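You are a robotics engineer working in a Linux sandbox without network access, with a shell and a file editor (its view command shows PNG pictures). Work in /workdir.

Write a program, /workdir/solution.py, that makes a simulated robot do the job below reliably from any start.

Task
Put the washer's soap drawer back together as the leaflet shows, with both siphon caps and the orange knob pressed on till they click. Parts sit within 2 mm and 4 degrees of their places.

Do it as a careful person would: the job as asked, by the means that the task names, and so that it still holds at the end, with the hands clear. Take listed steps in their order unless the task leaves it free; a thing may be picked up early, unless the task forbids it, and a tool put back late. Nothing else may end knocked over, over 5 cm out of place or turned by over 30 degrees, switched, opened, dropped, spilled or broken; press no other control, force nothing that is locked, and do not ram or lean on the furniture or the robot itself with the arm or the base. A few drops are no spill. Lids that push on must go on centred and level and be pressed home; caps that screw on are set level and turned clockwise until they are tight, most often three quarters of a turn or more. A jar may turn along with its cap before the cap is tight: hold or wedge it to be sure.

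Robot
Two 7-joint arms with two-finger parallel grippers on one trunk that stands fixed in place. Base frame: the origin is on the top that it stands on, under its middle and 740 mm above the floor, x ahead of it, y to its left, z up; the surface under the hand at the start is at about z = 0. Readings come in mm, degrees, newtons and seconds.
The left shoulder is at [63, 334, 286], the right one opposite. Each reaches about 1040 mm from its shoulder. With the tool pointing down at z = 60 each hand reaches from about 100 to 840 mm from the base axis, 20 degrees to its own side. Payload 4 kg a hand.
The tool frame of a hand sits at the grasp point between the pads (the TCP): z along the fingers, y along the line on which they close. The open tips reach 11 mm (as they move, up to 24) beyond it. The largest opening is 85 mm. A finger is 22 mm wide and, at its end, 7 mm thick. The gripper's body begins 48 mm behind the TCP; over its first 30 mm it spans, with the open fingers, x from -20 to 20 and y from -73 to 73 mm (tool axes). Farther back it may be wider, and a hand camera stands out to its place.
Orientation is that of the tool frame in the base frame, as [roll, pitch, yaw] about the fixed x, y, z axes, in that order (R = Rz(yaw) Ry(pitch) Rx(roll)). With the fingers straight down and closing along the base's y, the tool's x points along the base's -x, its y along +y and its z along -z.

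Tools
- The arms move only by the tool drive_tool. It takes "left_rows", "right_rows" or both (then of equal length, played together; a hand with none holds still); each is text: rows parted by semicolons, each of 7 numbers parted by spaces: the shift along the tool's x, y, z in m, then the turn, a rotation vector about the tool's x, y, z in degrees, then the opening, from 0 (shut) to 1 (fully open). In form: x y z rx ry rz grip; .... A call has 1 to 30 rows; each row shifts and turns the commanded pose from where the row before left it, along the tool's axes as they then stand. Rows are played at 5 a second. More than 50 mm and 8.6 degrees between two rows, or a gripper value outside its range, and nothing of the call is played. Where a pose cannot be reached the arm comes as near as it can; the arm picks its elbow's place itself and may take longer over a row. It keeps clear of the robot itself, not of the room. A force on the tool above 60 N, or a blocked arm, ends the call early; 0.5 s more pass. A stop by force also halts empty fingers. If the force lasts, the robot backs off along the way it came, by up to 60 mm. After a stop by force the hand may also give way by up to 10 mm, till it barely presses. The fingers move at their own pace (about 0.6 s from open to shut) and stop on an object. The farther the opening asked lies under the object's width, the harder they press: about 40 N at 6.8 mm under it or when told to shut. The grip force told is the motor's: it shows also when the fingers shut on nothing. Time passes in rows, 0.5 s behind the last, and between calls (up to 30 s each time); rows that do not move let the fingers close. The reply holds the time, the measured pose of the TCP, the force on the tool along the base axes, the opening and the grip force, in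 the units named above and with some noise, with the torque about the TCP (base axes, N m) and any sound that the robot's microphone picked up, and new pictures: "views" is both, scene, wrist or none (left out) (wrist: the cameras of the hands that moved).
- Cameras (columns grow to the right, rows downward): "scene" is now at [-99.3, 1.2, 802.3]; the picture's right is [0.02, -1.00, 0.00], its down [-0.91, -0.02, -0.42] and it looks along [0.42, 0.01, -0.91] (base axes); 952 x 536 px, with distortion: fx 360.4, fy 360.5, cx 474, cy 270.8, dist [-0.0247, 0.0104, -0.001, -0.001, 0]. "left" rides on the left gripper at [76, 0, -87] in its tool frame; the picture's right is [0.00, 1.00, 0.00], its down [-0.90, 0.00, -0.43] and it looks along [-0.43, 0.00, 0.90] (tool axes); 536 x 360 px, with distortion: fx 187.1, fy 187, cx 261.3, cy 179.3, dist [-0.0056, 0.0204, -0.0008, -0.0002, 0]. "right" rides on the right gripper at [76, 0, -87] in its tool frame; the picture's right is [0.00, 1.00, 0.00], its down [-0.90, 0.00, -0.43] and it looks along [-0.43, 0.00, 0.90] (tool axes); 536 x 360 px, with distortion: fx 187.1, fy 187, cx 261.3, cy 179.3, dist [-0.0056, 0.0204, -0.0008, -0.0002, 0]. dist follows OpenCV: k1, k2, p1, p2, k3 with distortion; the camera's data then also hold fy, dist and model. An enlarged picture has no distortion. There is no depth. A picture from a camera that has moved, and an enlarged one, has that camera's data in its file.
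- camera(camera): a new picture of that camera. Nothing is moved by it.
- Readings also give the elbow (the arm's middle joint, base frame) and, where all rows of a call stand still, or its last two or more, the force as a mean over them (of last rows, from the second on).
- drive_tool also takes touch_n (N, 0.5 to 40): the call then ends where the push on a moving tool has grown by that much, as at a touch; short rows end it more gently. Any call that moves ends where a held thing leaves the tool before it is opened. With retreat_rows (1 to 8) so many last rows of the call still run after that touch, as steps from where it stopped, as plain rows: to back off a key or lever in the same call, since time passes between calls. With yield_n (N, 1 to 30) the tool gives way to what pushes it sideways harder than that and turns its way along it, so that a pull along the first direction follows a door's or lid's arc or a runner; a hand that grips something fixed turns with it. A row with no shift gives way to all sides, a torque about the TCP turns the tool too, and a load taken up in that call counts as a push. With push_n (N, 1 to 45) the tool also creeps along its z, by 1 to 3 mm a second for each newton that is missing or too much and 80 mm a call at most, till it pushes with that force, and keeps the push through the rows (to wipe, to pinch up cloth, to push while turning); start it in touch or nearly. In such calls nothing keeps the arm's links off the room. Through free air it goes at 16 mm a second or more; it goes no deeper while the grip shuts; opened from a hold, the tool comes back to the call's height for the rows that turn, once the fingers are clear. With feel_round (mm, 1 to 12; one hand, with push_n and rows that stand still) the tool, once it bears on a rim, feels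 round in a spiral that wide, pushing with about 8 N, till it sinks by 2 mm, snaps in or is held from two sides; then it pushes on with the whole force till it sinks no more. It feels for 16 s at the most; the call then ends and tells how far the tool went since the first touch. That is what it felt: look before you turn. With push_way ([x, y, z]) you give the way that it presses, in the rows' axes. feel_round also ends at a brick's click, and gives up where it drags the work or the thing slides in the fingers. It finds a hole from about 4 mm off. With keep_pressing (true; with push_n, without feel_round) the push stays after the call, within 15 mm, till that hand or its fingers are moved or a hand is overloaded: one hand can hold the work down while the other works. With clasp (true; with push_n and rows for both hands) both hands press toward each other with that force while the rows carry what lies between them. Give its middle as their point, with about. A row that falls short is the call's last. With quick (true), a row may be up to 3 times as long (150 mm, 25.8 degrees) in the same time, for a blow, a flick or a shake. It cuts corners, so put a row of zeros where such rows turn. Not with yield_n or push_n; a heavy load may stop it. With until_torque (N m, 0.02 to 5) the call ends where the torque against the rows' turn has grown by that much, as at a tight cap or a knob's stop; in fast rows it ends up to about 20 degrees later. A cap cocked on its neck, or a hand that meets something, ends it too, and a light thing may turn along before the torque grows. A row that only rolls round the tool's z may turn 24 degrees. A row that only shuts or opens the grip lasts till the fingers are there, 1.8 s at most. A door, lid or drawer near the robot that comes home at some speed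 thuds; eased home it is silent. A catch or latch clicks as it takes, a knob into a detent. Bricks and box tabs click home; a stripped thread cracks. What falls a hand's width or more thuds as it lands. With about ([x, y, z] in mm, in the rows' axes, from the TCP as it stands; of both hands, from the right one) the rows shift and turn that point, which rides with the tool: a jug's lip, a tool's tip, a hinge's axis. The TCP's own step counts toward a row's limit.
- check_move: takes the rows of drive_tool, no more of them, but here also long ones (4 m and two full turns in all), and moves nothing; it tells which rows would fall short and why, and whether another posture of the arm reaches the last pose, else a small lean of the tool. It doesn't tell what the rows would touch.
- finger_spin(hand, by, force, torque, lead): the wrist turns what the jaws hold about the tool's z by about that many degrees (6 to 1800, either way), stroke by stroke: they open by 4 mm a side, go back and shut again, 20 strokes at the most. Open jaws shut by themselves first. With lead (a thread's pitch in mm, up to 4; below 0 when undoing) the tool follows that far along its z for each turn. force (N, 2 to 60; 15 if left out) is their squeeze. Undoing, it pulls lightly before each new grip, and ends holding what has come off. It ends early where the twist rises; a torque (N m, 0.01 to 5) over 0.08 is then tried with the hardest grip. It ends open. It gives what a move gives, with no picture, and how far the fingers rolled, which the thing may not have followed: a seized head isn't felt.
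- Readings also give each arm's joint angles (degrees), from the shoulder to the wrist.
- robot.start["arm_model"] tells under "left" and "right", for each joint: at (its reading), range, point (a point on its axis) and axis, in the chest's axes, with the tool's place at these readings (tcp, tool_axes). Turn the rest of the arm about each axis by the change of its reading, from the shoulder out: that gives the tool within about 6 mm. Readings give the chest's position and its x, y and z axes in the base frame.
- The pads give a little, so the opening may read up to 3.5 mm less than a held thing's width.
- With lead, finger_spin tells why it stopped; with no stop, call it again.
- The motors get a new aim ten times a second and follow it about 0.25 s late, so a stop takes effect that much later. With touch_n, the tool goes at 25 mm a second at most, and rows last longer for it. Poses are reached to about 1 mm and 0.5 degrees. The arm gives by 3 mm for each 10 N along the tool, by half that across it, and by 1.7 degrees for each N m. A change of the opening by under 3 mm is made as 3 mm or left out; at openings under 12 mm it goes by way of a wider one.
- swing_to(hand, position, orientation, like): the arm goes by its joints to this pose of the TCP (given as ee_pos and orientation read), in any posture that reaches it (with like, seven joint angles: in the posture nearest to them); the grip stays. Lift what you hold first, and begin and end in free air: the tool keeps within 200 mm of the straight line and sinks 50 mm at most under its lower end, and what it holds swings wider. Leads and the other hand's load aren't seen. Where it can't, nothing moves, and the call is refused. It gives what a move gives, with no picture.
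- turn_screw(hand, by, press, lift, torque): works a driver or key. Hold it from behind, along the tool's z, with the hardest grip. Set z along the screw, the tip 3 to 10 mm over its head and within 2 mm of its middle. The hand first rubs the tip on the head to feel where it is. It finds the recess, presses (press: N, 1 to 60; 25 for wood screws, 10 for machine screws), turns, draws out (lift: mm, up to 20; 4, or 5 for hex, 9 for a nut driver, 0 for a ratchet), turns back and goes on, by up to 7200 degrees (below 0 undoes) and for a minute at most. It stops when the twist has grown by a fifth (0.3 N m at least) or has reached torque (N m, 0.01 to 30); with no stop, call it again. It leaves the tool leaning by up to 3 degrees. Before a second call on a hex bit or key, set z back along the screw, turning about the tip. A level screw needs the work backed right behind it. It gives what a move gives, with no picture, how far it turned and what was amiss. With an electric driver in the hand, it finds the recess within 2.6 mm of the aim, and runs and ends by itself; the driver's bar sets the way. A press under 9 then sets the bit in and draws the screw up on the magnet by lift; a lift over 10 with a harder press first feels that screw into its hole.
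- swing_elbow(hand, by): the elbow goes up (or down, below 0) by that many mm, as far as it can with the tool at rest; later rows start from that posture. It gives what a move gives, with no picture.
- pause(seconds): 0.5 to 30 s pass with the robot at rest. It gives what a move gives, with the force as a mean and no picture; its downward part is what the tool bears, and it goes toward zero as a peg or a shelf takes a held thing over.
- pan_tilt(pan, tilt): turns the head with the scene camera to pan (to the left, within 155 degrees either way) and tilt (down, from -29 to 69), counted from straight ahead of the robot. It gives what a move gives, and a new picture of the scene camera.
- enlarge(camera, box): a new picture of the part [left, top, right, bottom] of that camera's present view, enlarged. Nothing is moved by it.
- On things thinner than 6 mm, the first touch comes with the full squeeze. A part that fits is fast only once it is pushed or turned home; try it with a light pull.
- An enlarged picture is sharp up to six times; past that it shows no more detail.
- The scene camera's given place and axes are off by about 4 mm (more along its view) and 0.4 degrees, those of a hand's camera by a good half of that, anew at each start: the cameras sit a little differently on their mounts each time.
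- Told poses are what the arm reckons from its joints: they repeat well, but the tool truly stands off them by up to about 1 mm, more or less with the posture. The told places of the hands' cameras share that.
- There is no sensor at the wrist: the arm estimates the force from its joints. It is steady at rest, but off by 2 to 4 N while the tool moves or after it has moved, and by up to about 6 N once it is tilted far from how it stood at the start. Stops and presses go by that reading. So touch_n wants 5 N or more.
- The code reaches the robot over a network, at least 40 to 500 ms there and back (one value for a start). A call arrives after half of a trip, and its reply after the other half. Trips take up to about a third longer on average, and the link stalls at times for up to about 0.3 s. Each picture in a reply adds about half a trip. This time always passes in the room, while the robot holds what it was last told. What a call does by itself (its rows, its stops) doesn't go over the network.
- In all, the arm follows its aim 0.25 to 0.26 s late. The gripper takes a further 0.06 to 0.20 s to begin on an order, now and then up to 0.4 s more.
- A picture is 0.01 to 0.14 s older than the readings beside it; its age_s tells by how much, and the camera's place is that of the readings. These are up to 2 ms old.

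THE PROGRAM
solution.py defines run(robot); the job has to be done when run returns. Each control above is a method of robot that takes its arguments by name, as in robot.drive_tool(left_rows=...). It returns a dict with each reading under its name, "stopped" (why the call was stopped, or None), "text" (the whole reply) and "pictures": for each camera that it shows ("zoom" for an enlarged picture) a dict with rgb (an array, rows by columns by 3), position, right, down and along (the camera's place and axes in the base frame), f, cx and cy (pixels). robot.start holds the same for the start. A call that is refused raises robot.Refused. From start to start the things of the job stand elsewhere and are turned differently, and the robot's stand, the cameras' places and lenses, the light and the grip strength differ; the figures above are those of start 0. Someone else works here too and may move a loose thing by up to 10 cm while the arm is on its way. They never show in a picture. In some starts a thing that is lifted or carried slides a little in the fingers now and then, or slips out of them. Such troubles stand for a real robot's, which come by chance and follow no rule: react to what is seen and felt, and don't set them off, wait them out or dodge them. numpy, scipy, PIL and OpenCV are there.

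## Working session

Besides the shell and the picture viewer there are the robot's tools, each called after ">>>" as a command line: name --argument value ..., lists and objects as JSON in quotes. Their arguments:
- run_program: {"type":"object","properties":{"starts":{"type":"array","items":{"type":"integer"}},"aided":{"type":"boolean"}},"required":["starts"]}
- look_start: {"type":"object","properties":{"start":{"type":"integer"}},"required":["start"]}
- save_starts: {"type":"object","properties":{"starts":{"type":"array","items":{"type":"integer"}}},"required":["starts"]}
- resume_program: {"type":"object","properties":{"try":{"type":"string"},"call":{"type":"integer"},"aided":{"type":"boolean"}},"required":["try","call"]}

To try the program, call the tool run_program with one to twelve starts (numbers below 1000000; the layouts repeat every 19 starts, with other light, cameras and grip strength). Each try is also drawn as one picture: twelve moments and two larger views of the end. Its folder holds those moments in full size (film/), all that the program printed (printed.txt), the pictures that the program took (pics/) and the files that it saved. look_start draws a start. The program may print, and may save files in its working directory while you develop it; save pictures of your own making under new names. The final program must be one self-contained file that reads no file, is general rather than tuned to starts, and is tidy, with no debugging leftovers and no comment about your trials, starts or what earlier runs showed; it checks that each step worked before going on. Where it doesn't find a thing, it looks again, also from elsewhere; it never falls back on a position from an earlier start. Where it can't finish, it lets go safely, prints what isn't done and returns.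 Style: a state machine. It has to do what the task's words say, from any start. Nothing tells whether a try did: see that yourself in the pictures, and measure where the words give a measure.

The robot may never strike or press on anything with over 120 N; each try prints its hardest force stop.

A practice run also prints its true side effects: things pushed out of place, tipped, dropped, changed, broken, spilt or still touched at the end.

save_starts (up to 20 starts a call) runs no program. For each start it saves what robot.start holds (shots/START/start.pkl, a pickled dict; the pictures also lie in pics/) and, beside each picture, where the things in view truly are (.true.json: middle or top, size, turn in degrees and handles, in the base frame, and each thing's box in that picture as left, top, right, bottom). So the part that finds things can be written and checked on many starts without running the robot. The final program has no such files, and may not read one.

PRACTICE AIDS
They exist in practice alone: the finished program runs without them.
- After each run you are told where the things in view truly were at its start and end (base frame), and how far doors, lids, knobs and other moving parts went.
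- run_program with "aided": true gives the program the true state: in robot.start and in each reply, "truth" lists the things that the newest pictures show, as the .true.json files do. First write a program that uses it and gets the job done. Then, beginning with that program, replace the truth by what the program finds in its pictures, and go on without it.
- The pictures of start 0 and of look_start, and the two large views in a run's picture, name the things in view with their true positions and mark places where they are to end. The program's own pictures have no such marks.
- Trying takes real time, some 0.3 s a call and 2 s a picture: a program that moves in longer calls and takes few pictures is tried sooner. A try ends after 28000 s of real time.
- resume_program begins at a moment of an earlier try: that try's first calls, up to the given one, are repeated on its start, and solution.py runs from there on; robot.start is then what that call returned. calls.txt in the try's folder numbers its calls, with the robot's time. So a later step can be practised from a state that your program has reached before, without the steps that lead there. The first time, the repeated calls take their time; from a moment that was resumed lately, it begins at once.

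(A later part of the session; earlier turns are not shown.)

```bash
cd /workdir && cat build.sh && wc -l src/*.py
```

```text
#!/bin/bash
# usage: build.sh final | dev [cfgfile]
cd /workdir
cat src/p[0-9a-z]_*.py > solution.py
if [ "$1" != final ]; then cat src/debug.py >> solution.py; [ -n "$2" ] && cat $2 >> solution.py; fi
python3 -m py_compile solution.py && wc solution.py
   127 src/base0.py
   124 src/debug.py
    21 src/e1.py
    32 src/e2.py
    64 src/e3.py
    23 src/e4.py
   108 src/p1_head.py
   188 src/p2_solids.py
   241 src/p3_vision.py
    82 src/p4_models.py
   199 src/p5_parts.py
   206 src/p6_search.py
   305 src/p7_arm.py
   215 src/p8_bench.py
   210 src/p9_plan.py
   436 src/pa_job.py
  2581 total
```

```bash
cd /workdir && cat src/p1_head.py src/p2_solids.py
```

```text
"""Put the washer's soap drawer together, step by step as its leaflet shows.

Each part goes through the same states: find it with the head camera, measure
it from close by, pick it up, pass it to the other hand if it lay on its side,
line it up over its place by camera, lower it by feel, let go and check it.

Lengths are in mm, angles in degrees, forces in N. A pose is a 4 x 4 matrix, in
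the robot's base frame unless said otherwise.
"""
import collections
import functools
import itertools

import cv2
import numpy as np
from scipy import ndimage
from scipy.optimize import least_squares
from scipy.spatial.transform import Rotation


# ---------------------------------------------------------------- geometry

X, Y, Z = np.eye(3)


def unit(v):
    v = np.asarray(v, float)
    return v / np.maximum(np.linalg.norm(v, axis=-1, keepdims=True), 1e-12)


def spin(vector):
    """Rotation matrix of a rotation vector."""
    return cv2.Rodrigues(np.radians(np.asarray(vector, float)))[0]


def spin_vector(R):
    return Rotation.from_matrix(R).as_rotvec(degrees=True)


def pose(place=(0, 0, 0), R=None):
    T = np.eye(4)
    T[:3, 3] = place
    if R is not None:
        T[:3, :3] = R
    return T


def shift(x=0.0, y=0.0, z=0.0):
    return pose((x, y, z))


def turn(axis, degrees):
    return pose(R=spin(axis * degrees))


def twist(v):
    """Pose of a shift and a rotation vector, given as six numbers."""
    return pose(v[:3], spin(v[3:]))


def invert(T):
    return pose(-T[:3, :3].T @ T[:3, 3], T[:3, :3].T)


def about(point, T):
    """The move T, made about this point instead of the origin."""
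    return shift(*point) @ T @ shift(*-np.asarray(point, float))


def raised(T, height):
    return shift(z=height) @ T


def backed(T, length):
    """A tool pose, drawn back along its fingers."""
    return T @ shift(z=-length)


def apply(T, points):
    return np.asarray(points, float) @ T[:3, :3].T + T[:3, 3]


def angle_between(a, b):
    return float(np.degrees(np.arccos(np.clip(unit(a) @ unit(b), -1, 1))))


def yaw_of(T):
    return float(np.degrees(np.arctan2(T[1, 0], T[0, 0])))


def roll_pitch_yaw(T):
    M = turn(Z, -yaw_of(T)) @ T
    return [float(np.degrees(np.arctan2(-M[1, 2], M[1, 1]))), float(np.degrees(np.arctan2(-M[2, 0], M[0, 0]))), yaw_of(T)]


def blend(A, B, share):
    """The pose that lies `share` of the straight way from A to B."""
    R = A[:3, :3] @ spin(share * spin_vector(A[:3, :3].T @ B[:3, :3]))
    return pose(A[:3, 3] + share * (B[:3, 3] - A[:3, 3]), R)


def distance(A, B):
    """How far two poses lie apart, in mm and in degrees."""
    return (float(np.linalg.norm(A[:3, 3] - B[:3, 3])),
            float(np.linalg.norm(spin_vector(A[:3, :3].T @ B[:3, :3]))))


DOWN = turn(X, 180)


# ------------------------------------------------------------ solid models

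FACES, CORNERS = 12, 20


class Block:
    """A box in the frame `T`; `top` and `foot` draw its upper and lower face in by (dx, dy)."""

    SIDES = ((0, 1, 3, 2), (4, 6, 7, 5), (0, 4, 5, 1), (2, 3, 7, 6), (0, 2, 6, 4), (1, 5, 7, 3))

    def __init__(self, xs, ys, zs, top=(0, 0), foot=(0, 0), fillet=0.0, T=np.eye(4)):
        self.fillet = fillet
        self.corners = apply(T, [
            (x + sx * inset[0], y + sy * inset[1], z)
            for z, inset in zip(sorted(zs), (foot, top))
            for y, sy in zip(sorted(ys), (1, -1))
            for x, sx in zip(sorted(xs), (1, -1))])
        planes = []
        for side in self.SIDES:
            a, b, c, d = self.corners[list(side)]
            normal = unit(np.cross(c - a, d - b))
            normal *= np.sign(normal @ (a - self.corners.mean(0)))
            planes.append([*normal, normal @ a])
        self.planes = np.array(planes)

    def edges(self):
        """Yields both ends of each edge and the normals of its two faces."""
        for i, j in itertools.combinations(range(6), 2):
            ends = sorted(set(self.SIDES[i]) & set(self.SIDES[j]))
            if len(ends) == 2:
                yield (*self.corners[ends], self.planes[i, :3], self.planes[j, :3])


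class Round:
    """An upright cylinder or cone, with radii `rs` at the heights `zs`."""

    def __init__(self, centre, rs, zs):
        self.centre, self.rs, self.zs = np.array([*centre, 0.0]), rs, zs
        count = FACES - 2
        angles = np.arange(count) * 2 * np.pi / count
        ring = np.stack([np.cos(angles), np.sin(angles), 0 * angles], 1)
        self.corners = np.vstack([self.centre + r * ring + z * Z for r, z in zip(rs, zs)])
        inner = np.cos(np.pi / count) * np.array(rs)
        outward = unit(ring + np.roll(ring, 1, 0))
        normals = unit(outward * (zs[1] - zs[0]) + Z * (inner[0] - inner[1]))
        offsets = np.sum(normals * (self.centre + inner[0] * outward + zs[0] * Z), 1)
        self.planes = np.vstack([np.c_[normals, offsets], [0, 0, 1, zs[1]], [0, 0, -1, -zs[0]]])


class Solids:
    """Convex bodies as stacked planes and corners, for distance and line-of-sight tests."""

    def __init__(self, planes, corners):
        self.planes, self.corners = planes, corners
        self.low, self.high = corners.min(1), corners.max(1)

    @classmethod
    def of(cls, bodies):
        return cls(np.reshape([np.resize(b.planes, (FACES, 4)) for b in bodies], (-1, FACES, 4)),
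                   np.reshape([np.resize(b.corners, (CORNERS, 3)) for b in bodies], (-1, CORNERS, 3)))

    def moved(self, T):
        normals = self.planes[..., :3] @ T[:3, :3].T
        offsets = self.planes[..., 3] + normals @ T[:3, 3]
        return Solids(np.concatenate([normals, offsets[..., None]], -1), apply(T, self.corners))

    def __add__(self, other):
        return Solids(np.concatenate([self.planes, other.planes]), np.concatenate([self.corners, other.corners]))

    def gaps(self, points, within=100.0):
        """Distance of each point from the nearest body (below 0 inside), up to `within`."""
        gaps = np.full(len(points), float(within))
        if not len(points):
            return gaps
        near = np.all((self.low - within < points.max(0)) & (self.high + within > points.min(0)), 1)
        for planes, low, high in zip(self.planes[near], self.low[near], self.high[near]):
            boxed = np.linalg.norm(points - np.clip(points, low, high), axis=1)
            close = np.flatnonzero(boxed < gaps.clip(1e-9))
            heights = (points[close] @ planes[:, :3].T - planes[:, 3]).max(1)
            gaps[close] = np.minimum(gaps[close], np.where(boxed[close] > 0, np.maximum(heights, boxed[close]), heights))
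        return gaps

    def blocked(self, points, eye, margin=-0.15):
        """The share of each point's way to the eye at which it leaves the last body, grown by `margin`.

        It is 0 where the way is free. The eye's own housing blocks nothing.
        """
        shares = np.zeros(len(points))
        if not len(self.planes) or not len(points):
            return shares
        sights = eye - points
        rays, centres = unit(sights), (self.low + self.high) / 2
        radii = np.linalg.norm(self.high - centres, axis=1) + 1.5 * abs(margin)
        offside = np.sum((centres - eye) ** 2, 1)[:, None] - ((centres - eye) @ rays.T) ** 2
        apart = (self.planes[..., :3] @ eye - self.planes[..., 3]).max(1) > 8
        for planes, passing in zip(self.planes[apart], (offside < radii[:, None] ** 2)[apart]):
            close = np.flatnonzero(passing)
            rate = sights[close] @ planes[:, :3].T
            share = (planes[:, 3] + margin - points[close] @ planes[:, :3].T) / np.where(rate == 0, 1e-9, rate)
            enter, leave = np.where(rate < 0, share, 0).max(1).clip(0), np.where(rate >= 0, share, 1).min(1).clip(max=1)
            shares[close] = np.maximum(shares[close], leave * (leave > enter))
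        return shares

    def hide(self, points, eye, margin=-0.15):
        return self.blocked(points, eye, margin) > 0


NOTHING = Solids.of([])


class Shape:
    """A thing made of blocks and rounds, with the edges that a camera sees on it.

    `rings` are further circles (z, radius, depth) round its z axis: a groove, or
    the rim of a bore that is sunk by `depth` into the face at z.
    """

    def __init__(self, bodies, rings=(), spacing=3.0):
        self.solids = Solids.of(bodies)
        self.corners = np.vstack([b.corners for b in bodies])
        self.low, self.high = self.corners.min(0), self.corners.max(0)
        self.middle = (self.low + self.high) / 2
        self.rounds = [b for b in bodies if isinstance(b, Round)]
        self.spacing = spacing
        rows = [self._block_edges(b, Solids.of([o for o in bodies if o is not b]))
                for b in bodies if isinstance(b, Block)]
        circles = {(*b.centre[:2], z, r) for b in self.rounds for r, z in zip(b.rs, b.zs)}
        rows += [self._circle(*c) for c in sorted(circles)] + [self._circle(0, 0, *ring) for ring in rings]
        rows = np.vstack(rows)
        rows = rows[self.solids.gaps(rows[:, :3], 1) > -0.1]
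        self.points, self.tangents, self.faces_a, self.faces_b = np.split(rows[:, :12], 4, 1)
        self.fillets, self.depths = rows[:, 12:13], rows[:, 13:]

    def _block_edges(self, block, others):
        rows = []
        for a, b, face_a, face_b in block.edges():
            length = np.linalg.norm(b - a)
            if length >= 2.5:
                count = int(max(2, length / self.spacing))
                for share in (np.arange(count) + 0.5) / count:
                    rows.append([*(a + share * (b - a)), *unit(b - a), *face_a, *face_b, block.fillet, 0])
        rows = np.array(rows)
        keep = np.ones(len(rows), bool)
        if len(others.planes):
            for face, other in ((rows[:, 6:9], rows[:, 9:12]), (rows[:, 9:12], rows[:, 6:9])):
                beyond = rows[:, :3] + 0.1 * other
                flush = (others.gaps(beyond - 0.1 * face, 1) < 0) & (others.gaps(beyond + 0.1 * face, 1) > 0)
                keep &= ~flush
        return rows[keep]

    def _circle(self, x, y, z, radius, depth=0.0):
        rows = []
        for angle in np.linspace(0, 360, int(max(12, 2 * np.pi * radius / self.spacing)), endpoint=False):
            ways = np.array([spin(Z * angle) @ X, Z, -Z])
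            point = (x, y, z) + radius * ways[0]
            faces = ways[np.argsort(-self.solids.gaps(point + ways, 2))]
            sharp = self.solids.gaps(point + faces[1:2], 2)[0] > 0.3
            rows.append([*point, *np.cross(Z, ways[0]), *faces[0], *faces[int(sharp)], 0, depth])
        return np.array(rows)

    def outline(self, eye):
        """Points and tangents of the edges that show from `eye`, all in the shape's frame."""
        sight = unit(eye - self.points)
        corner = unit(self.faces_a + self.faces_b)
        rim = unit(np.cross(sight, self.tangents))
        rim *= np.sign(np.sum(rim * corner, 1))[:, None]
        on_rim = np.sum(self.faces_a * sight, 1) * np.sum(self.faces_b * sight, 1) < 0
        rounded = np.where(on_rim[:, None], rim, corner) - self.faces_a - self.faces_b
        probes, tangents = [self.points], [self.tangents]
        points = [self.points + self.fillets * rounded + self.depths * Z]
        for body in self.rounds:
            (r0, r1), (z0, z1) = body.rs, body.zs
            to_eye = eye - body.centre
            cosine = (r0 + (r1 - r0) * (to_eye[2] - z0) / (z1 - z0)) / max(np.hypot(*to_eye[:2]), 1e-6)
            if abs(cosine) < 0.95:
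                count = int(max(2, (z1 - z0) / self.spacing))
                shares = (np.arange(count)[:, None] + 0.5) / count
                for side in (-1, 1):
                    angle = np.arctan2(to_eye[1], to_eye[0]) + side * np.arccos(cosine)
                    out = np.array([np.cos(angle), np.sin(angle), 0])
                    a, b = body.centre + r0 * out + z0 * Z, body.centre + r1 * out + z1 * Z
                    points.append(a + shares * (b - a))
                    probes.append(points[-1])
                    tangents.append(np.tile(unit(b - a), (count, 1)))
        seen = ~self.solids.hide(np.vstack(probes), eye)
        return np.vstack(points)[seen], np.vstack(tangents)[seen]
```

```bash
cd /workdir && cat src/p3_vision.py
```

```text
# ----------------------------------------------------------------- pictures

MOUNT_SPREAD = np.array([2, 2, 3.5, 0.2, 0.2, 0.2])
VIEW_SPREAD = np.array([0.5, 0.5, 0.5, 0.15, 0.15, 0.1])


class Picture:
    """A camera picture. `mount` corrects the camera's told pose; `cover` hides things in it."""

    def __init__(self, data, mount=None, cover=NOTHING, camera=None):
        self.camera, self.rgb = camera, data["rgb"]
        self.height, self.width = self.rgb.shape[:2]
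        axes = np.stack([data["right"], data["down"], data["along"]], 1)
        self.told = pose(data["position"], Rotation.from_matrix(axes).as_matrix())
        self.focal = np.array([data["f"], data.get("fy", data["f"])], float)
        self.centre = np.array([data["cx"], data["cy"]], float) - 0.5
        self.lens = np.array(data.get("dist", np.zeros(5)), float)
        self.cover = cover
        self._blurred = {}
        self.remount(np.eye(4) if mount is None else mount)

    def remount(self, mount):
        self.T = self.told @ mount
        self.eye = self.T[:3, 3]

    def project(self, points, T=None):
        T = self.T if T is None else T
        local = (np.asarray(points, float) - T[:3, 3]) @ T[:3, :3]
        xy = local[..., :2] / np.maximum(local[..., 2:], 1.0)
        if self.lens.any():
            k1, k2, p1, p2, k3 = self.lens
            x, y = xy[..., 0], xy[..., 1]
            r2 = np.minimum(x * x + y * y, 4.0)
            gain = 1 + r2 * (k1 + r2 * (k2 + r2 * k3))
            xy = np.stack([x * gain + 2 * p1 * x * y + p2 * (r2 + 2 * x * x),
                           y * gain + p1 * (r2 + 2 * y * y) + 2 * p2 * x * y], -1)
        return self.centre + self.focal * xy

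    def on_level(self, pixels, z):
        """Where the rays of these pixels meet the level plane at height z."""
        xy = (np.asarray(pixels, float).reshape(-1, 2) - self.centre) / self.focal
        if self.lens.any():
            xy = cv2.undistortPoints(xy[:, None], np.eye(3), self.lens)[:, 0]
        rays = np.c_[xy, np.ones(len(xy))] @ self.T[:3, :3].T
        return self.eye + rays * ((z - self.eye[2]) / np.minimum(rays[:, 2:], -1e-3))

    def scale(self, point):
        """Pixels to a millimetre at this point."""
        return self.focal[0] / max((point - self.eye) @ self.T[:3, 2], 1.0)

    def holds(self, pixels, border=0.0):
        return np.all((pixels >= border) & (pixels <= np.array([self.width, self.height]) - 1 - border), -1)

    def blurred(self, sigma):
        if sigma not in self._blurred:
            self._blurred[sigma] = cv2.GaussianBlur(self.rgb.astype(np.float32), (0, 0), sigma)
        return self._blurred[sigma]


def sample(image, pixels):
    """Interpolated values of an image at a two-dimensional array of pixels."""
    pixels = pixels.astype(np.float32)
    return cv2.remap(image, pixels[..., 0], pixels[..., 1], cv2.INTER_LINEAR, borderMode=cv2.BORDER_REPLICATE)


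# ------------------------------------------------------------- edge fitting

class EdgeScan:
    """Contrast in one picture along short lines across the edges of a posed shape."""

    STEPS = np.arange(-20, 21)

    def __init__(self, picture, shape, T, reach, hidden_by):
        local, tangents = shape.outline(apply(invert(T), picture.eye))
        points = apply(T, local)
        pixels = picture.project(points)
        self.scale = picture.scale(apply(T, shape.middle))
        along = picture.project(points + 0.1 * tangents @ T[:3, :3].T) - pixels
        keep = picture.holds(pixels, 4) & (np.linalg.norm(along, axis=1) > 0.02 * self.scale)
        keep[keep] = ~(hidden_by.hide(points[keep], picture.eye) | picture.cover.hide(points[keep], picture.eye, 1.0))
        self.picture, self.local, self.points, self.pixels = picture, local[keep], points[keep], pixels[keep]
        along = unit(along[keep])
        self.across = along[:, ::-1] * (1, -1)
        self.step = max(0.35, reach * self.scale / self.STEPS[-1])
        self.contrast = np.zeros((len(along), len(self.STEPS)), np.float32)
        if len(along):
            image = picture.blurred(round(max(0.7, self.step), 1))
            offsets = self.step * np.arange(self.STEPS[0] - 1, self.STEPS[-1] + 2)
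            lines = self.pixels[:, None] + offsets[:, None] * self.across[:, None]
            values = sum(sample(image, lines + side * along[:, None]) for side in (-1.5, 0, 1.5)) / 3
            slope = np.linalg.norm(values[:, 2:] - values[:, :-2], axis=2) / (2 * self.step)
            self.contrast = slope * max(1.0, self.step)

    def peaks(self):
        """Offsets (pixels) of the contrast's peaks along each line, and their strengths from 0 to 1."""
        left, mid, right = self.contrast[:, :-2], self.contrast[:, 1:-1], self.contrast[:, 2:]
        nearby = ndimage.maximum_filter1d(self.contrast, 2 * int(3 / self.step) + 1, axis=1)[:, 1:-1]
        is_peak = (mid >= left) & (mid > right) & (mid > 3.0) & (mid > 0.3 * nearby)
        fine = 0.5 * (left - right) / np.minimum(left - 2 * mid + right, -1e-6)
        offsets = (self.STEPS[1:-1] + np.where(is_peak, fine, 0)) * self.step
        return offsets, np.where(is_peak, mid / (mid + 12.0), 0)

    def motion(self, frame):
        """Pixels that each edge point moves across its edge for each mm or degree about `frame`."""
        arm = self.points - frame[:3, 3]
        moves = [np.tile(axis, (len(arm), 1)) for axis in frame[:3, :3].T]
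        moves += [np.radians(np.cross(axis, arm)) for axis in frame[:3, :3].T]
        return np.stack([np.sum((self.picture.project(self.points + 0.1 * m) - self.pixels) * self.across, 1) * 10
                         for m in moves], 1)


class Fit:
    """Fits the pose of a shape to the edges in one or more pictures.

    `spread` tells how far the first guess may be off, along and about the axes
    of `frame` (the base's axes through the shape's middle, if none is given),
    and `drift` how far each camera may stand off its told place. The apparent
    size of a small shape is not trusted to tell its distance.

    Afterwards `T` is the pose, `support` the share of its edges that show, and
    `evidence` the length of the edges that show less that of those that don't.
    """

    def __init__(self, shape, T, pictures, spread, reach, hidden_by=NOTHING, frame=None, drift=0.0):
        self.shape, self.pictures, self.hidden_by = shape, pictures, hidden_by
        self.first, self.T = T, T
        self.frame = pose(apply(T, shape.middle)) if frame is None else frame
        sizing = drift + 120 / np.max(shape.high - shape.low)
        self.spread = np.maximum(np.r_[spread, np.tile((drift, drift, sizing), len(pictures))], 1e-4)
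        self.change = np.zeros(len(self.spread))
        self.support, self.evidence, self.count = 0.0, 0.0, 0
        while reach > 1.6:
            self._search(reach)
            reach /= 2.5
        for tolerance in (2.5, 1.2, 0.7):
            self._settle(tolerance)

    def _scans(self, reach):
        """The scans of all pictures, and how their edge points move with each unknown."""
        scans, rates = [], []
        for i, picture in enumerate(self.pictures):
            own, line = slice(6 + 3 * i, 9 + 3 * i), unit(apply(self.T, self.shape.middle) - picture.eye)
            moves = np.c_[picture.T[:3, :2], line]
            T = shift(*moves @ self.change[own]) @ self.T
            scan = EdgeScan(picture, self.shape, T, reach, self.hidden_by)
            if len(scan.points):
                scans.append(scan)
                rates.append(np.zeros((len(scan.points), len(self.spread))))
                rates[-1][:, :6] = scan.motion(self.frame)
                rates[-1][:, own] = rates[-1][:, :3] @ self.frame[:3, :3].T @ moves
        return scans, rates

    def _move(self, step):
        self.change = self.change + step
        self.T = self.frame @ twist(self.change[:6]) @ invert(self.frame) @ self.first

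    def _leverage(self, rates):
        """Each point's share in fixing the pose, so that short edges have a say beside long ones."""
        normal = rates.T @ rates + np.diag(30 * self.spread ** -2.0)
        shares = np.sum(rates * np.linalg.solve(normal, rates.T).T, 1) + 1e-9
        shares = np.minimum(shares, 6 * shares.mean())
        return shares / shares.sum()

    def _search(self, reach):
        """Coarse stage: a random search for the pose whose edges meet the most contrast."""
        scans, rates = self._scans(reach)
        if not scans:
            return
        rates = np.vstack([rate / scan.step for rate, scan in zip(rates, scans)])
        gains = np.vstack([s.peaks()[1] for s in scans])
        random = np.random.default_rng(0)
        chosen = random.choice(len(rates), 400, p=self._leverage(rates))
        rates, gains = rates[chosen], gains[chosen]
        rows, middle = np.arange(len(rates)), gains.shape[1] // 2
        width = np.minimum(self.spread, 0.5 * middle / np.maximum(np.sqrt(np.mean(rates ** 2, 0)), 1e-6))
        groups = [slice(0, 6)] + [slice(i, i + 2) for i in range(6, len(width), 3) if self.spread[i] > 0.3]
        best = np.zeros((1, len(width)))
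        for stage, blur in enumerate((3.0, 2.5, 2.0, 1.5, 1.5, 1.0)):
            bell = np.exp(-0.5 * (np.arange(-9, 10) / blur) ** 2)
            padded = np.pad(gains, ((0, 0), (9, 9)))
            field = np.max([w * padded[:, i:i + gains.shape[1]] for i, w in enumerate(bell)], 0)
            field[:, [0, -1]] = 0
            for group in groups:
                count, shrink = (700, 0.55 ** stage) if group.start == 0 else (150, 0.8 ** stage)
                trials = best[random.integers(len(best), size=count)]
                trials[:, group] += random.normal(size=trials[:, group].shape) * width[group] * shrink
                trials = np.vstack([best, trials])
                columns = np.clip(np.rint(trials @ rates.T).astype(int) + middle, 0, 2 * middle)
                scores = field[rows, columns].mean(1) - 0.004 * np.sum(((self.change + trials) / self.spread) ** 2, 1)
                best = trials[np.argsort(-scores)[:20]]
        self._move(best[0])

    def _settle(self, tolerance):
        """Fine stage: least squares on the nearest clear edge of each point."""
        scans, rates = self._scans(1.0)
        if not scans:
            return
        rates = np.vstack(rates)
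        offsets, gains = (np.vstack(a) for a in zip(*[s.peaks() for s in scans]))
        slack = np.concatenate([np.full(len(s.points), max(1.0, 0.25 * s.scale)) for s in scans])
        rows, step = np.arange(len(rates)), np.zeros(len(self.spread))
        for _ in range(4):
            misses = (offsets - (rates @ step)[:, None]) / (tolerance * slack[:, None])
            weights = gains / (1 + misses ** 2) ** 2
            chosen = weights.argmax(1)
            found, weight = offsets[rows, chosen], weights[rows, chosen] / slack ** 2
            normal = (rates.T * weight) @ rates + np.diag(self.spread ** -2.0)
            step = np.linalg.solve(normal, rates.T @ (weight * found) - self.change / self.spread ** 2)
        self._move(step)
        misses = (offsets - (rates @ step)[:, None]) / slack[:, None]
        self.support = float(np.minimum(2 * (gains * (np.abs(misses) < 1.2)).max(1), 1) @ self._leverage(rates))
        self.evidence = float(self.shape.spacing * np.sum((gains * np.exp(-0.5 * misses ** 2)).max(1) - 0.25))
        self.count = len(rates)


def calibrate(shape, T, pictures):
    """Finds how each camera sits on its mount, from pictures of a thing that stands level.

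    Returns the cameras' mount corrections by name, and the thing's pose.
    """
    names = sorted({p.camera for p in pictures})
    spread = np.concatenate([(10, 10, 0.3, 0.03, 0.03, 2)] + [MOUNT_SPREAD * (2 if n == "scene" else 1) for n in names])

    def unpack(state):
        return {n: twist(v) for n, v in zip(names, state[6:].reshape(-1, 6))}, T @ twist(state[:6])

    def misses(state):
        mounts, placed = unpack(state)
        errors = [invert(placed) @ p.told @ mounts[p.camera] @ local for p, local in seen]
        return np.concatenate([np.r_[E[:3, 3], spin_vector(E[:3, :3])] / VIEW_SPREAD for E in errors] + [state / spread])

    state = np.zeros(len(spread))
    for reach, slack in ((12, (6, 6, 6, 0.7, 0.7, 1.0)), (3, (1.5, 1.5, 1.5, 0.3, 0.3, 0.3))):
        fits = [Fit(shape, unpack(state)[1], [p], slack, reach) for p in pictures]
        seen = [(p, invert(p.T) @ fit.T) for p, fit in zip(pictures, fits) if fit.support > 0.45]
        state = least_squares(misses, state, loss="soft_l1", f_scale=2).x
        for picture in pictures:
            picture.remount(unpack(state)[0][picture.camera])
    return unpack(state)
```

```bash
cd /workdir && cat src/p4_models.py src/p5_parts.py
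```

```text
# ------------------------------------------------- the drawer and its board
# The tub's frame lies on the table under the middle of the tub; x points to its
# rear, y to its left. A part's frame lies at the foot of its body and has the
# tub's axes when the part is in its place.

BOARD_TOP, TUB_FLOOR, TUB_RIM = 9.0, 12.0, 64.0
SLOT_X = 30.0
YELLOW_POST, BLUE_POST, KNOB_POST = (69, -42), (-12, -42), (74, 42)
SIDES = (-1, 1)


def ribs(across, middle, span, z0, z1):
    """The two ribs of a guide slot, with tapered tops."""
    bodies = []
    for side in SIDES:
        width = (middle + side * 2.4, middle + side * 5.5)
        xs, ys, taper = (width, span, (1, 0)) if across == "x" else (span, width, (0, 1))
        bodies += [Block(xs, ys, (z0, z1 - 3)), Block(xs, ys, (z1 - 3, z1), top=taper)]
    return bodies


def post(centre, shoulder, top):
    return [Round(centre, (9.5, 9.5), (TUB_FLOOR, shoulder)),
            Round(centre, (5, 5), (shoulder, top - 1.5)),
            Round(centre, (5, 3.5), (top - 1.5, top))]


def plate(xs, ys):
    """A divider's plate, thinned along its lower edge."""
    return [Block(xs, ys, (0, 3), foot=(1.2, 1.2)), Block(xs, ys, (3, 51))]


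def thimble(radius, height, chamfer, groove):
    """A cap or knob: open at its foot, with a groove and a chamfer at its top."""
    return Shape([Round((0, 0), (radius, radius), (0, height - chamfer)),
                  Round((0, 0), (radius, radius - chamfer), (height - chamfer, height))],
                 rings=[(groove, radius), (0, 7.6), (0, 5.4, 2.2)], spacing=1.2)


TUB_BODIES = ([Block((-110, 110), (-85, 85), (BOARD_TOP, TUB_FLOOR)),
               Block((-132, -110), (-76, 76), (BOARD_TOP, TUB_FLOOR)),
               Block((-114, -110), (-60, 60), (TUB_FLOOR, 55)),
               Block((-117, -114), (-70, 70), (TUB_FLOOR, 55)),
               Block((-117, -114), (-70, 70), (55, 58), top=(0.8, 2.5))]
              + [Block((-110, 110), (81.9 * s, 85 * s), (TUB_FLOOR, TUB_RIM)) for s in SIDES]
              + [Block((106.9 * s, 110 * s), (-81.9, 81.9), (TUB_FLOOR, TUB_RIM)) for s in SIDES]
              + [b for s in SIDES for b in ribs("y", 0, (101 * s, 106.9 * s), TUB_FLOOR, 63)]
              + [b for s in SIDES for b in ribs("x", SLOT_X, (76 * s, 81.9 * s), TUB_FLOOR, 63)]
              + post(YELLOW_POST, 16, 45) + post(BLUE_POST, 16, 45) + post(KNOB_POST, 48, 60))
CLEATS = ([Block(xs, (-50, 50), (BOARD_TOP, 23)) for xs in ((-147, -133), (111, 125))]
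          + [Block(xs, (86 * s, 100 * s), (BOARD_TOP, 23)) for xs in ((-85, -55), (75, 105)) for s in SIDES])
RACKS = ([Block((x - 8, x + 8), (175 + 2.7 * s, 175 + 14 * s), (BOARD_TOP, 21)) for x in (-85, 65) for s in SIDES]
         + [Block((x + 2.7 * s, x + 13.5 * s), (255, 315), (BOARD_TOP, 21)) for x in (-65, 35) for s in SIDES]
         + [Block((-105.5 + 7.5 * s, -105.5 + 17.5 * s), (y - 15, y + 15), (BOARD_TOP, 21))
            for y in (-275, -205) for s in SIDES])
BOARD_BODIES = [Block((-150, 130), (-360, 360), (0, 8)), Block((-145.7, 125.7), (-355.7, 355.7), (8, BOARD_TOP))]

TUB = Shape(TUB_BODIES, spacing=4.0)
STATION = Shape(TUB_BODIES + BOARD_BODIES + CLEATS + RACKS, spacing=6.0)
CAP = thimble(10.4, 38.8, 1.5, 31.2)
KNOB = thimble(12.4, 22, 2.0, 13.6)
LONG = Shape(plate((-106, 106), (-2, 2)) + ribs("x", SLOT_X, (-7, 7), 0, 51))
SHORT = Shape(plate((-2, 2), (-39, 39)), spacing=2.0)
GATE = Shape(plate((-2, 2), (-39, 39)) + [Block((-2, 2), (-16, 16), (51, 65))], spacing=2.0)
COVER = Shape([Block((-10, 69), (-42, 42), (6, 9)), Block((-69, -58), (-42, 42), (6, 9)),
               Block((-10, 63), (-38.5, 38.5), (0, 6), foot=(1, 1)), Block((-66.5, -58), (-35, 35), (0, 6), foot=(1, 1)),
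               Block((2, 42), (-7, 7), (9, 27), fillet=1.5)]
              + [Block((-58, -10), (29.5 * s, 42 * s), (6, 9)) for s in SIDES]
              + [Block((-58, -10), (29.5 * s, 38.5 * s), (0, 6), foot=(1, 1)) for s in SIDES], spacing=2.5)
FRONT = Shape([Block((-7, 7), (-95, 95), (0, 72), fillet=1.5), Block((-20.5, -7), (-50, 50), (38, 50), fillet=1.5)]
              + [Block((7, 13.6), (70.8 * s, 75 * s), (0, 50)) for s in SIDES]
              + [Block((10.6, 13.6), (64.7 * s, 70.8 * s), (0, 50)) for s in SIDES])

# Round the board: the table, the leaflet behind it, the clothes airer to its
# right, and (in the base frame) the mast and boom of the robot's head.
TABLE = Solids.of([Block((-420, 260), (-520, 520), (-40, 0))])
LEAFLET = Shape([Block((0, 5), (-210, 210), (0, 303))], spacing=10.0)
AIRER = Solids.of([Block((-700, 800), (-900, -530), (-740, 1200))])
MAST = Solids.of([Round((0, 0), (56, 56), (0, 260))])
BOOM = Solids.of([Round((-50, 0), (75, 75), (260, 900))])


# ----------------------------------------------------- parts and their grips

def tip_reach(opening):
    """How far the fingertips stand beyond the TCP at this opening."""
    return float(np.sqrt(57.5 ** 2 - (opening / 2 - 5.5) ** 2) - 33.2)


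class Grip:
    """A way to hold a part: `T` is the tool's pose in the part's frame.

    A `placing` grip leaves the part free to go into its place. With a `skew`, the
    fingers come round the part askew, `span` apart, and turn it as they shut.
    """

    def __init__(self, T, width, cost, placing, skew=np.eye(4), span=None):
        self.T, self.width, self.cost, self.placing = T, width, cost, placing
        self.skew, self.entry, self.span = skew, T @ skew, span or width

    def opening(self, slack):
        return float(np.clip(self.width + slack, 13, 85))

    def fits(self, opening):
        return max(self.width - 4, 0.8) < opening < self.span + 3


LEANS = (0, -15, 15, -30, 30)


def pinch(tips, inward, closing, width, cost=0.0, placing=False, leans=LEANS):
    """The grips whose fingertips reach `tips`, leaning about the closing line, with the camera on either side."""
    grips = []
    for lean, side in itertools.product(leans, SIDES):
        z = spin(closing * lean) @ inward
        y = closing * side
        place = np.array(tips) - inward * 11 * abs(np.sin(np.radians(lean))) - z * tip_reach(width)
        grips.append(Grip(pose(place, np.stack([np.cross(y, z), y, z], 1)), width, cost + abs(lean) / 20, placing))
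    return grips


def thimble_grips(shape, depths, levels):
    """From the top and the foot, `depths` deep; from the side, with the pads at `levels`; and by both ends."""
    width, height = 2 * shape.high[0], shape.high[2]
    grips = []
    for angle, (rank, depth) in itertools.product(range(0, 180, 30), enumerate(depths)):
        closing, leans = spin(Z * angle) @ Y, (0,) if angle else LEANS
        grips += pinch((0, 0, height - depth), -Z, closing, width, rank / 2, True, leans)
        grips += pinch((0, 0, depth), Z, closing, width, 1 + rank / 2, False, leans)
    for roll in (0, -12, 12, -25, 25):
        R, cost = spin(Z * roll), abs(roll) / 20
        for (rank, level), beyond in itertools.product(enumerate(levels), (7.5, 4)):
            grips += pinch(R @ (beyond, 0, level), R @ X, R @ Y, width, cost + rank + (7.5 - beyond) / 2)
        for aside in (0, -5, 5):
            grips += pinch(R @ (5, aside, height / 2), R @ X, Z, height, cost + 4 + abs(aside) / 4, leans=(0,))
    return grips


def flat_grips(normal, tips, closing, width, cost):
    """Across a plate that lies on either face; `tips` is mirrored in its middle plane."""
    return [g for s in SIDES for g in pinch(tips + (s - 1) * (tips @ normal) * normal, -s * normal, closing, width, cost)]


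def rim_grips(normal, half, height, width, places):
    """On both ends and the foot of a plate that has tumbled; `half` is half its length."""
    along = np.abs(np.cross(normal, Z))
    grips = []
    for depth, cost in ((16, 2), (9, 3)):
        grips += [g for at in places for g in pinch(along * at + Z * depth, Z, normal, width, cost + abs(at) / 30)]
        grips += [g for s in SIDES for z in (11, height / 2, height - 11)
                  for g in pinch(along * s * (half - depth) + Z * z, -s * along, normal, width, cost)]
    return grips


def long_grips():
    grips = [g for x in (0, -12, -24, -50, 55) for z in (24, 34, 42)
             for g in pinch((x, 0, z), -Z, Y, 4, abs(x) / 30 + (z - 24) / 15, True, LEANS[:3])]
    grips += flat_grips(Y, np.array([SLOT_X, 2.3, 22]), X, 11, 1.0)
    grips += [g for x in (-80, -48, -20, 5, 52, 80) for y in (-6.0, -3.0, -1.5)
              for g in flat_grips(Y, np.array([x, y, 25.5]), Z, 51, 3 + y / 3 + abs(x) / 60)]
    return grips + rim_grips(Y, 106, 51, 4, (0, -24, 55))


def cross_grips(height):
    """For the gate and the short divider, which are `height` high at their middle."""
    grips = [g for y in (0, -14, 14, -28, 28) for depth in (29, 17, 10)
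             for g in pinch((0, y, (51 if y else height) - depth), -Z, X, 4, abs(y) / 12 + (29 - depth) / 15, True)]
    for x in (-7.0, -1.5):
        grips += [g for z in (14, 37) for g in flat_grips(X, np.array([x, 0, z]), Y, 78, 2 + x / 4 + z / 14)]
        grips += flat_grips(X, np.array([x, 0, height / 2]), Z, height, 4 + x / 4)
    return grips + rim_grips(X, 39, 51, 4, (0, -25, 25))


def cover_grips():
    grips = [g for x, z in ((20, 10.5), (20, 16), (10, 13), (34, 13))
             for g in pinch((x, 0, z), -Z, Y, 14, abs(x - 20) / 10 + (z - 10.5) / 4, True)]
    grips += [g for s in SIDES for g in pinch((-24, 35.7 * s, 12), Z, Y, 12.5, 1)]
    grips += [g for s in SIDES for x in (-20, 55) for g in pinch((x, 29 * s, 4.5), -s * Y, Z, 9, 2)]
    return grips + pinch((52, 0, 4.5), -X, Z, 9, 2) + pinch((-56, 0, 4.5), X, Z, 9, 3)


def front_grips():
    grips = [g for y in (0, -25, 25) for z in (55.5, 60)
             for g in pinch((0, y, z), -Z, X, 14, abs(y) / 25 + (z - 55.5) / 5, True)]
    grips += [g for y in (0, -25, 25, -55, 55, -82, 82) for g in flat_grips(X, np.array([-5.0, y, 36]), Z, 72, 1 + (y / 50) ** 2)]
    grips += pinch((-9, 0, 44), X, Z, 12, 1.5)
    return grips + rim_grips(X, 95, 72, 14, (0, -25, 25))


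class Part:
    """A loose part: its look, its place in the tub's frame and what is known of it.

    `entry` is the height of its foot where it first meets its guides, `travel` its way from there.
    """

    def __init__(self, name, colour, shape, seat, entry, grips, rests):
        self.name, self.colour, self.shape, self.grips = name, colour, shape, grips
        self.seat, self.travel = shift(*seat), entry - seat[2]
        self.rests = [np.eye(4)] + rests
        self.round = bool(shape.rounds)
        self.size = shape.high - shape.low
        self.area = np.prod(np.sort(self.size)[1:])
        self.T, self.guesses, self.lost_at, self.tried = None, [], None, []
        self.placed = self.tumbled = False

    def lose(self, T):
        self.T, self.lost_at, self.tumbled = None, T, True

    def solids(self):
        return NOTHING if self.T is None else self.shape.solids.moved(self.T)

    def middle(self):
        return apply(self.T, self.shape.middle)

    def corners(self):
        return apply(self.T, list(itertools.product(*zip(self.shape.low, self.shape.high))))

    def look_alikes(self, T):
        """This pose, and those turned end over end that could be taken for it."""
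        standing = T[2, 2] > 0.8 and not self.tumbled
        axes = [X] if self.round else [Z] if standing else [X, Y, Z]
        if self.shape in (SHORT, GATE):
            axes = [] if standing else [X]
        return [T] + [T @ about(self.shape.middle, turn(axis, 180)) for axis in axes]

    def canonical(self, T):
        """The one among the same-looking poses that the grips are laid out for."""
        if self.round:
            return T @ turn(Z, np.degrees(np.arctan2(-T[2, 1], -T[2, 0])))
        if self.shape in (SHORT, GATE) and T[0, 0] < 0:
            return T @ turn(Z, 180)
        return T

    def apart(self, A, B):
        """How far the part's middle moves, and by how much it turns, between two poses."""
        angle = angle_between(A[:3, 2], B[:3, 2]) if self.round else distance(A, B)[1]
        return float(np.linalg.norm(apply(A, self.shape.middle) - apply(B, self.shape.middle))), angle

    def distinct(self, poses):
        """The first few of these poses, leaving out those that are much like an earlier one."""
        kept = []
        for T in poses:
            if len(kept) < 6 and all(np.any(np.greater(self.apart(T, other), (6, 20))) for other in kept):
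                kept.append(T)
        return kept


def rough_grips(part):
    """Endless variations on the grips of a part, for when none of them has room; None for one that is no use."""
    random = np.random.default_rng()
    pad = np.array([(x, 0, -z) for x in range(-12, 13, 4) for z in range(-1, 38, 3)])
    while True:
        grip = part.grips[random.integers(len(part.grips))]
        tip = Z * tip_reach(grip.width)
        aside, lean, roll, swivel, around = random.uniform(-1, 1, 5) * (4, 20, 30, 30, 180 * part.round)
        T = turn(Z, around) @ grip.T @ about(tip - 4 * Z, turn(Y, lean)) @ shift(aside)
        skew = about(tip - 4 * Z, turn(X, roll) @ turn(Z, swivel))
        entry = T @ skew
        if angle_between(part.T[:3, :3] @ entry[:3, 2], -Z) > 55:
            continue
        points = apply(entry, pad + tip)
        flanks = [1e4 * part.shape.solids.blocked(points, apply(entry, 1e4 * s * Y), 0).max() for s in SIDES]
        fitting = grip.width - 1 < sum(flanks) < min(grip.width + 18, 80)
        yield Grip(T, grip.width, grip.cost + 3 + (abs(roll) + abs(swivel)) / 10, grip.placing,
                   skew @ shift(y=(flanks[1] - flanks[0]) / 2), sum(flanks)) if fitting else None


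def leaflet_parts():
    """The parts in the order of the leaflet's steps."""
    on_x, on_y = [turn(Y, 90), turn(Y, -90)], [turn(X, 90), turn(X, -90)]
    cap_grips, knob_grips = thimble_grips(CAP, (26, 15, 11), (8, 13, 20, 30)), thimble_grips(KNOB, (18, 13, 9), (-1, 11, 20))
    return [Part("yellow siphon cap", "yellow", CAP, (*YELLOW_POST, 17), 45, cap_grips, on_x[:1]),
            Part("blue siphon cap", "blue", CAP, (*BLUE_POST, 17), 45, cap_grips, on_x[:1]),
            Part("orange knob", "orange", KNOB, (*KNOB_POST, 49), 60, knob_grips, on_x[:1]),
            Part("long divider", "grey", LONG, (0, 0, TUB_FLOOR), TUB_RIM, long_grips(), on_y[:1]),
            Part("green gate", "green", GATE, (SLOT_X, 42, TUB_FLOOR), TUB_RIM, cross_grips(65), on_x[:1]),
            Part("short divider", "white", SHORT, (SLOT_X, -42, TUB_FLOOR), TUB_RIM, cross_grips(51), on_x[:1]),
            Part("softener cover", "blue", COVER, (-40, -42, 58), TUB_RIM, cover_grips(), [turn(Y, 168)]),
            Part("drawer front", "white", FRONT, (-124.6, 0, TUB_FLOOR), TUB_RIM, front_grips(), on_x)]
```

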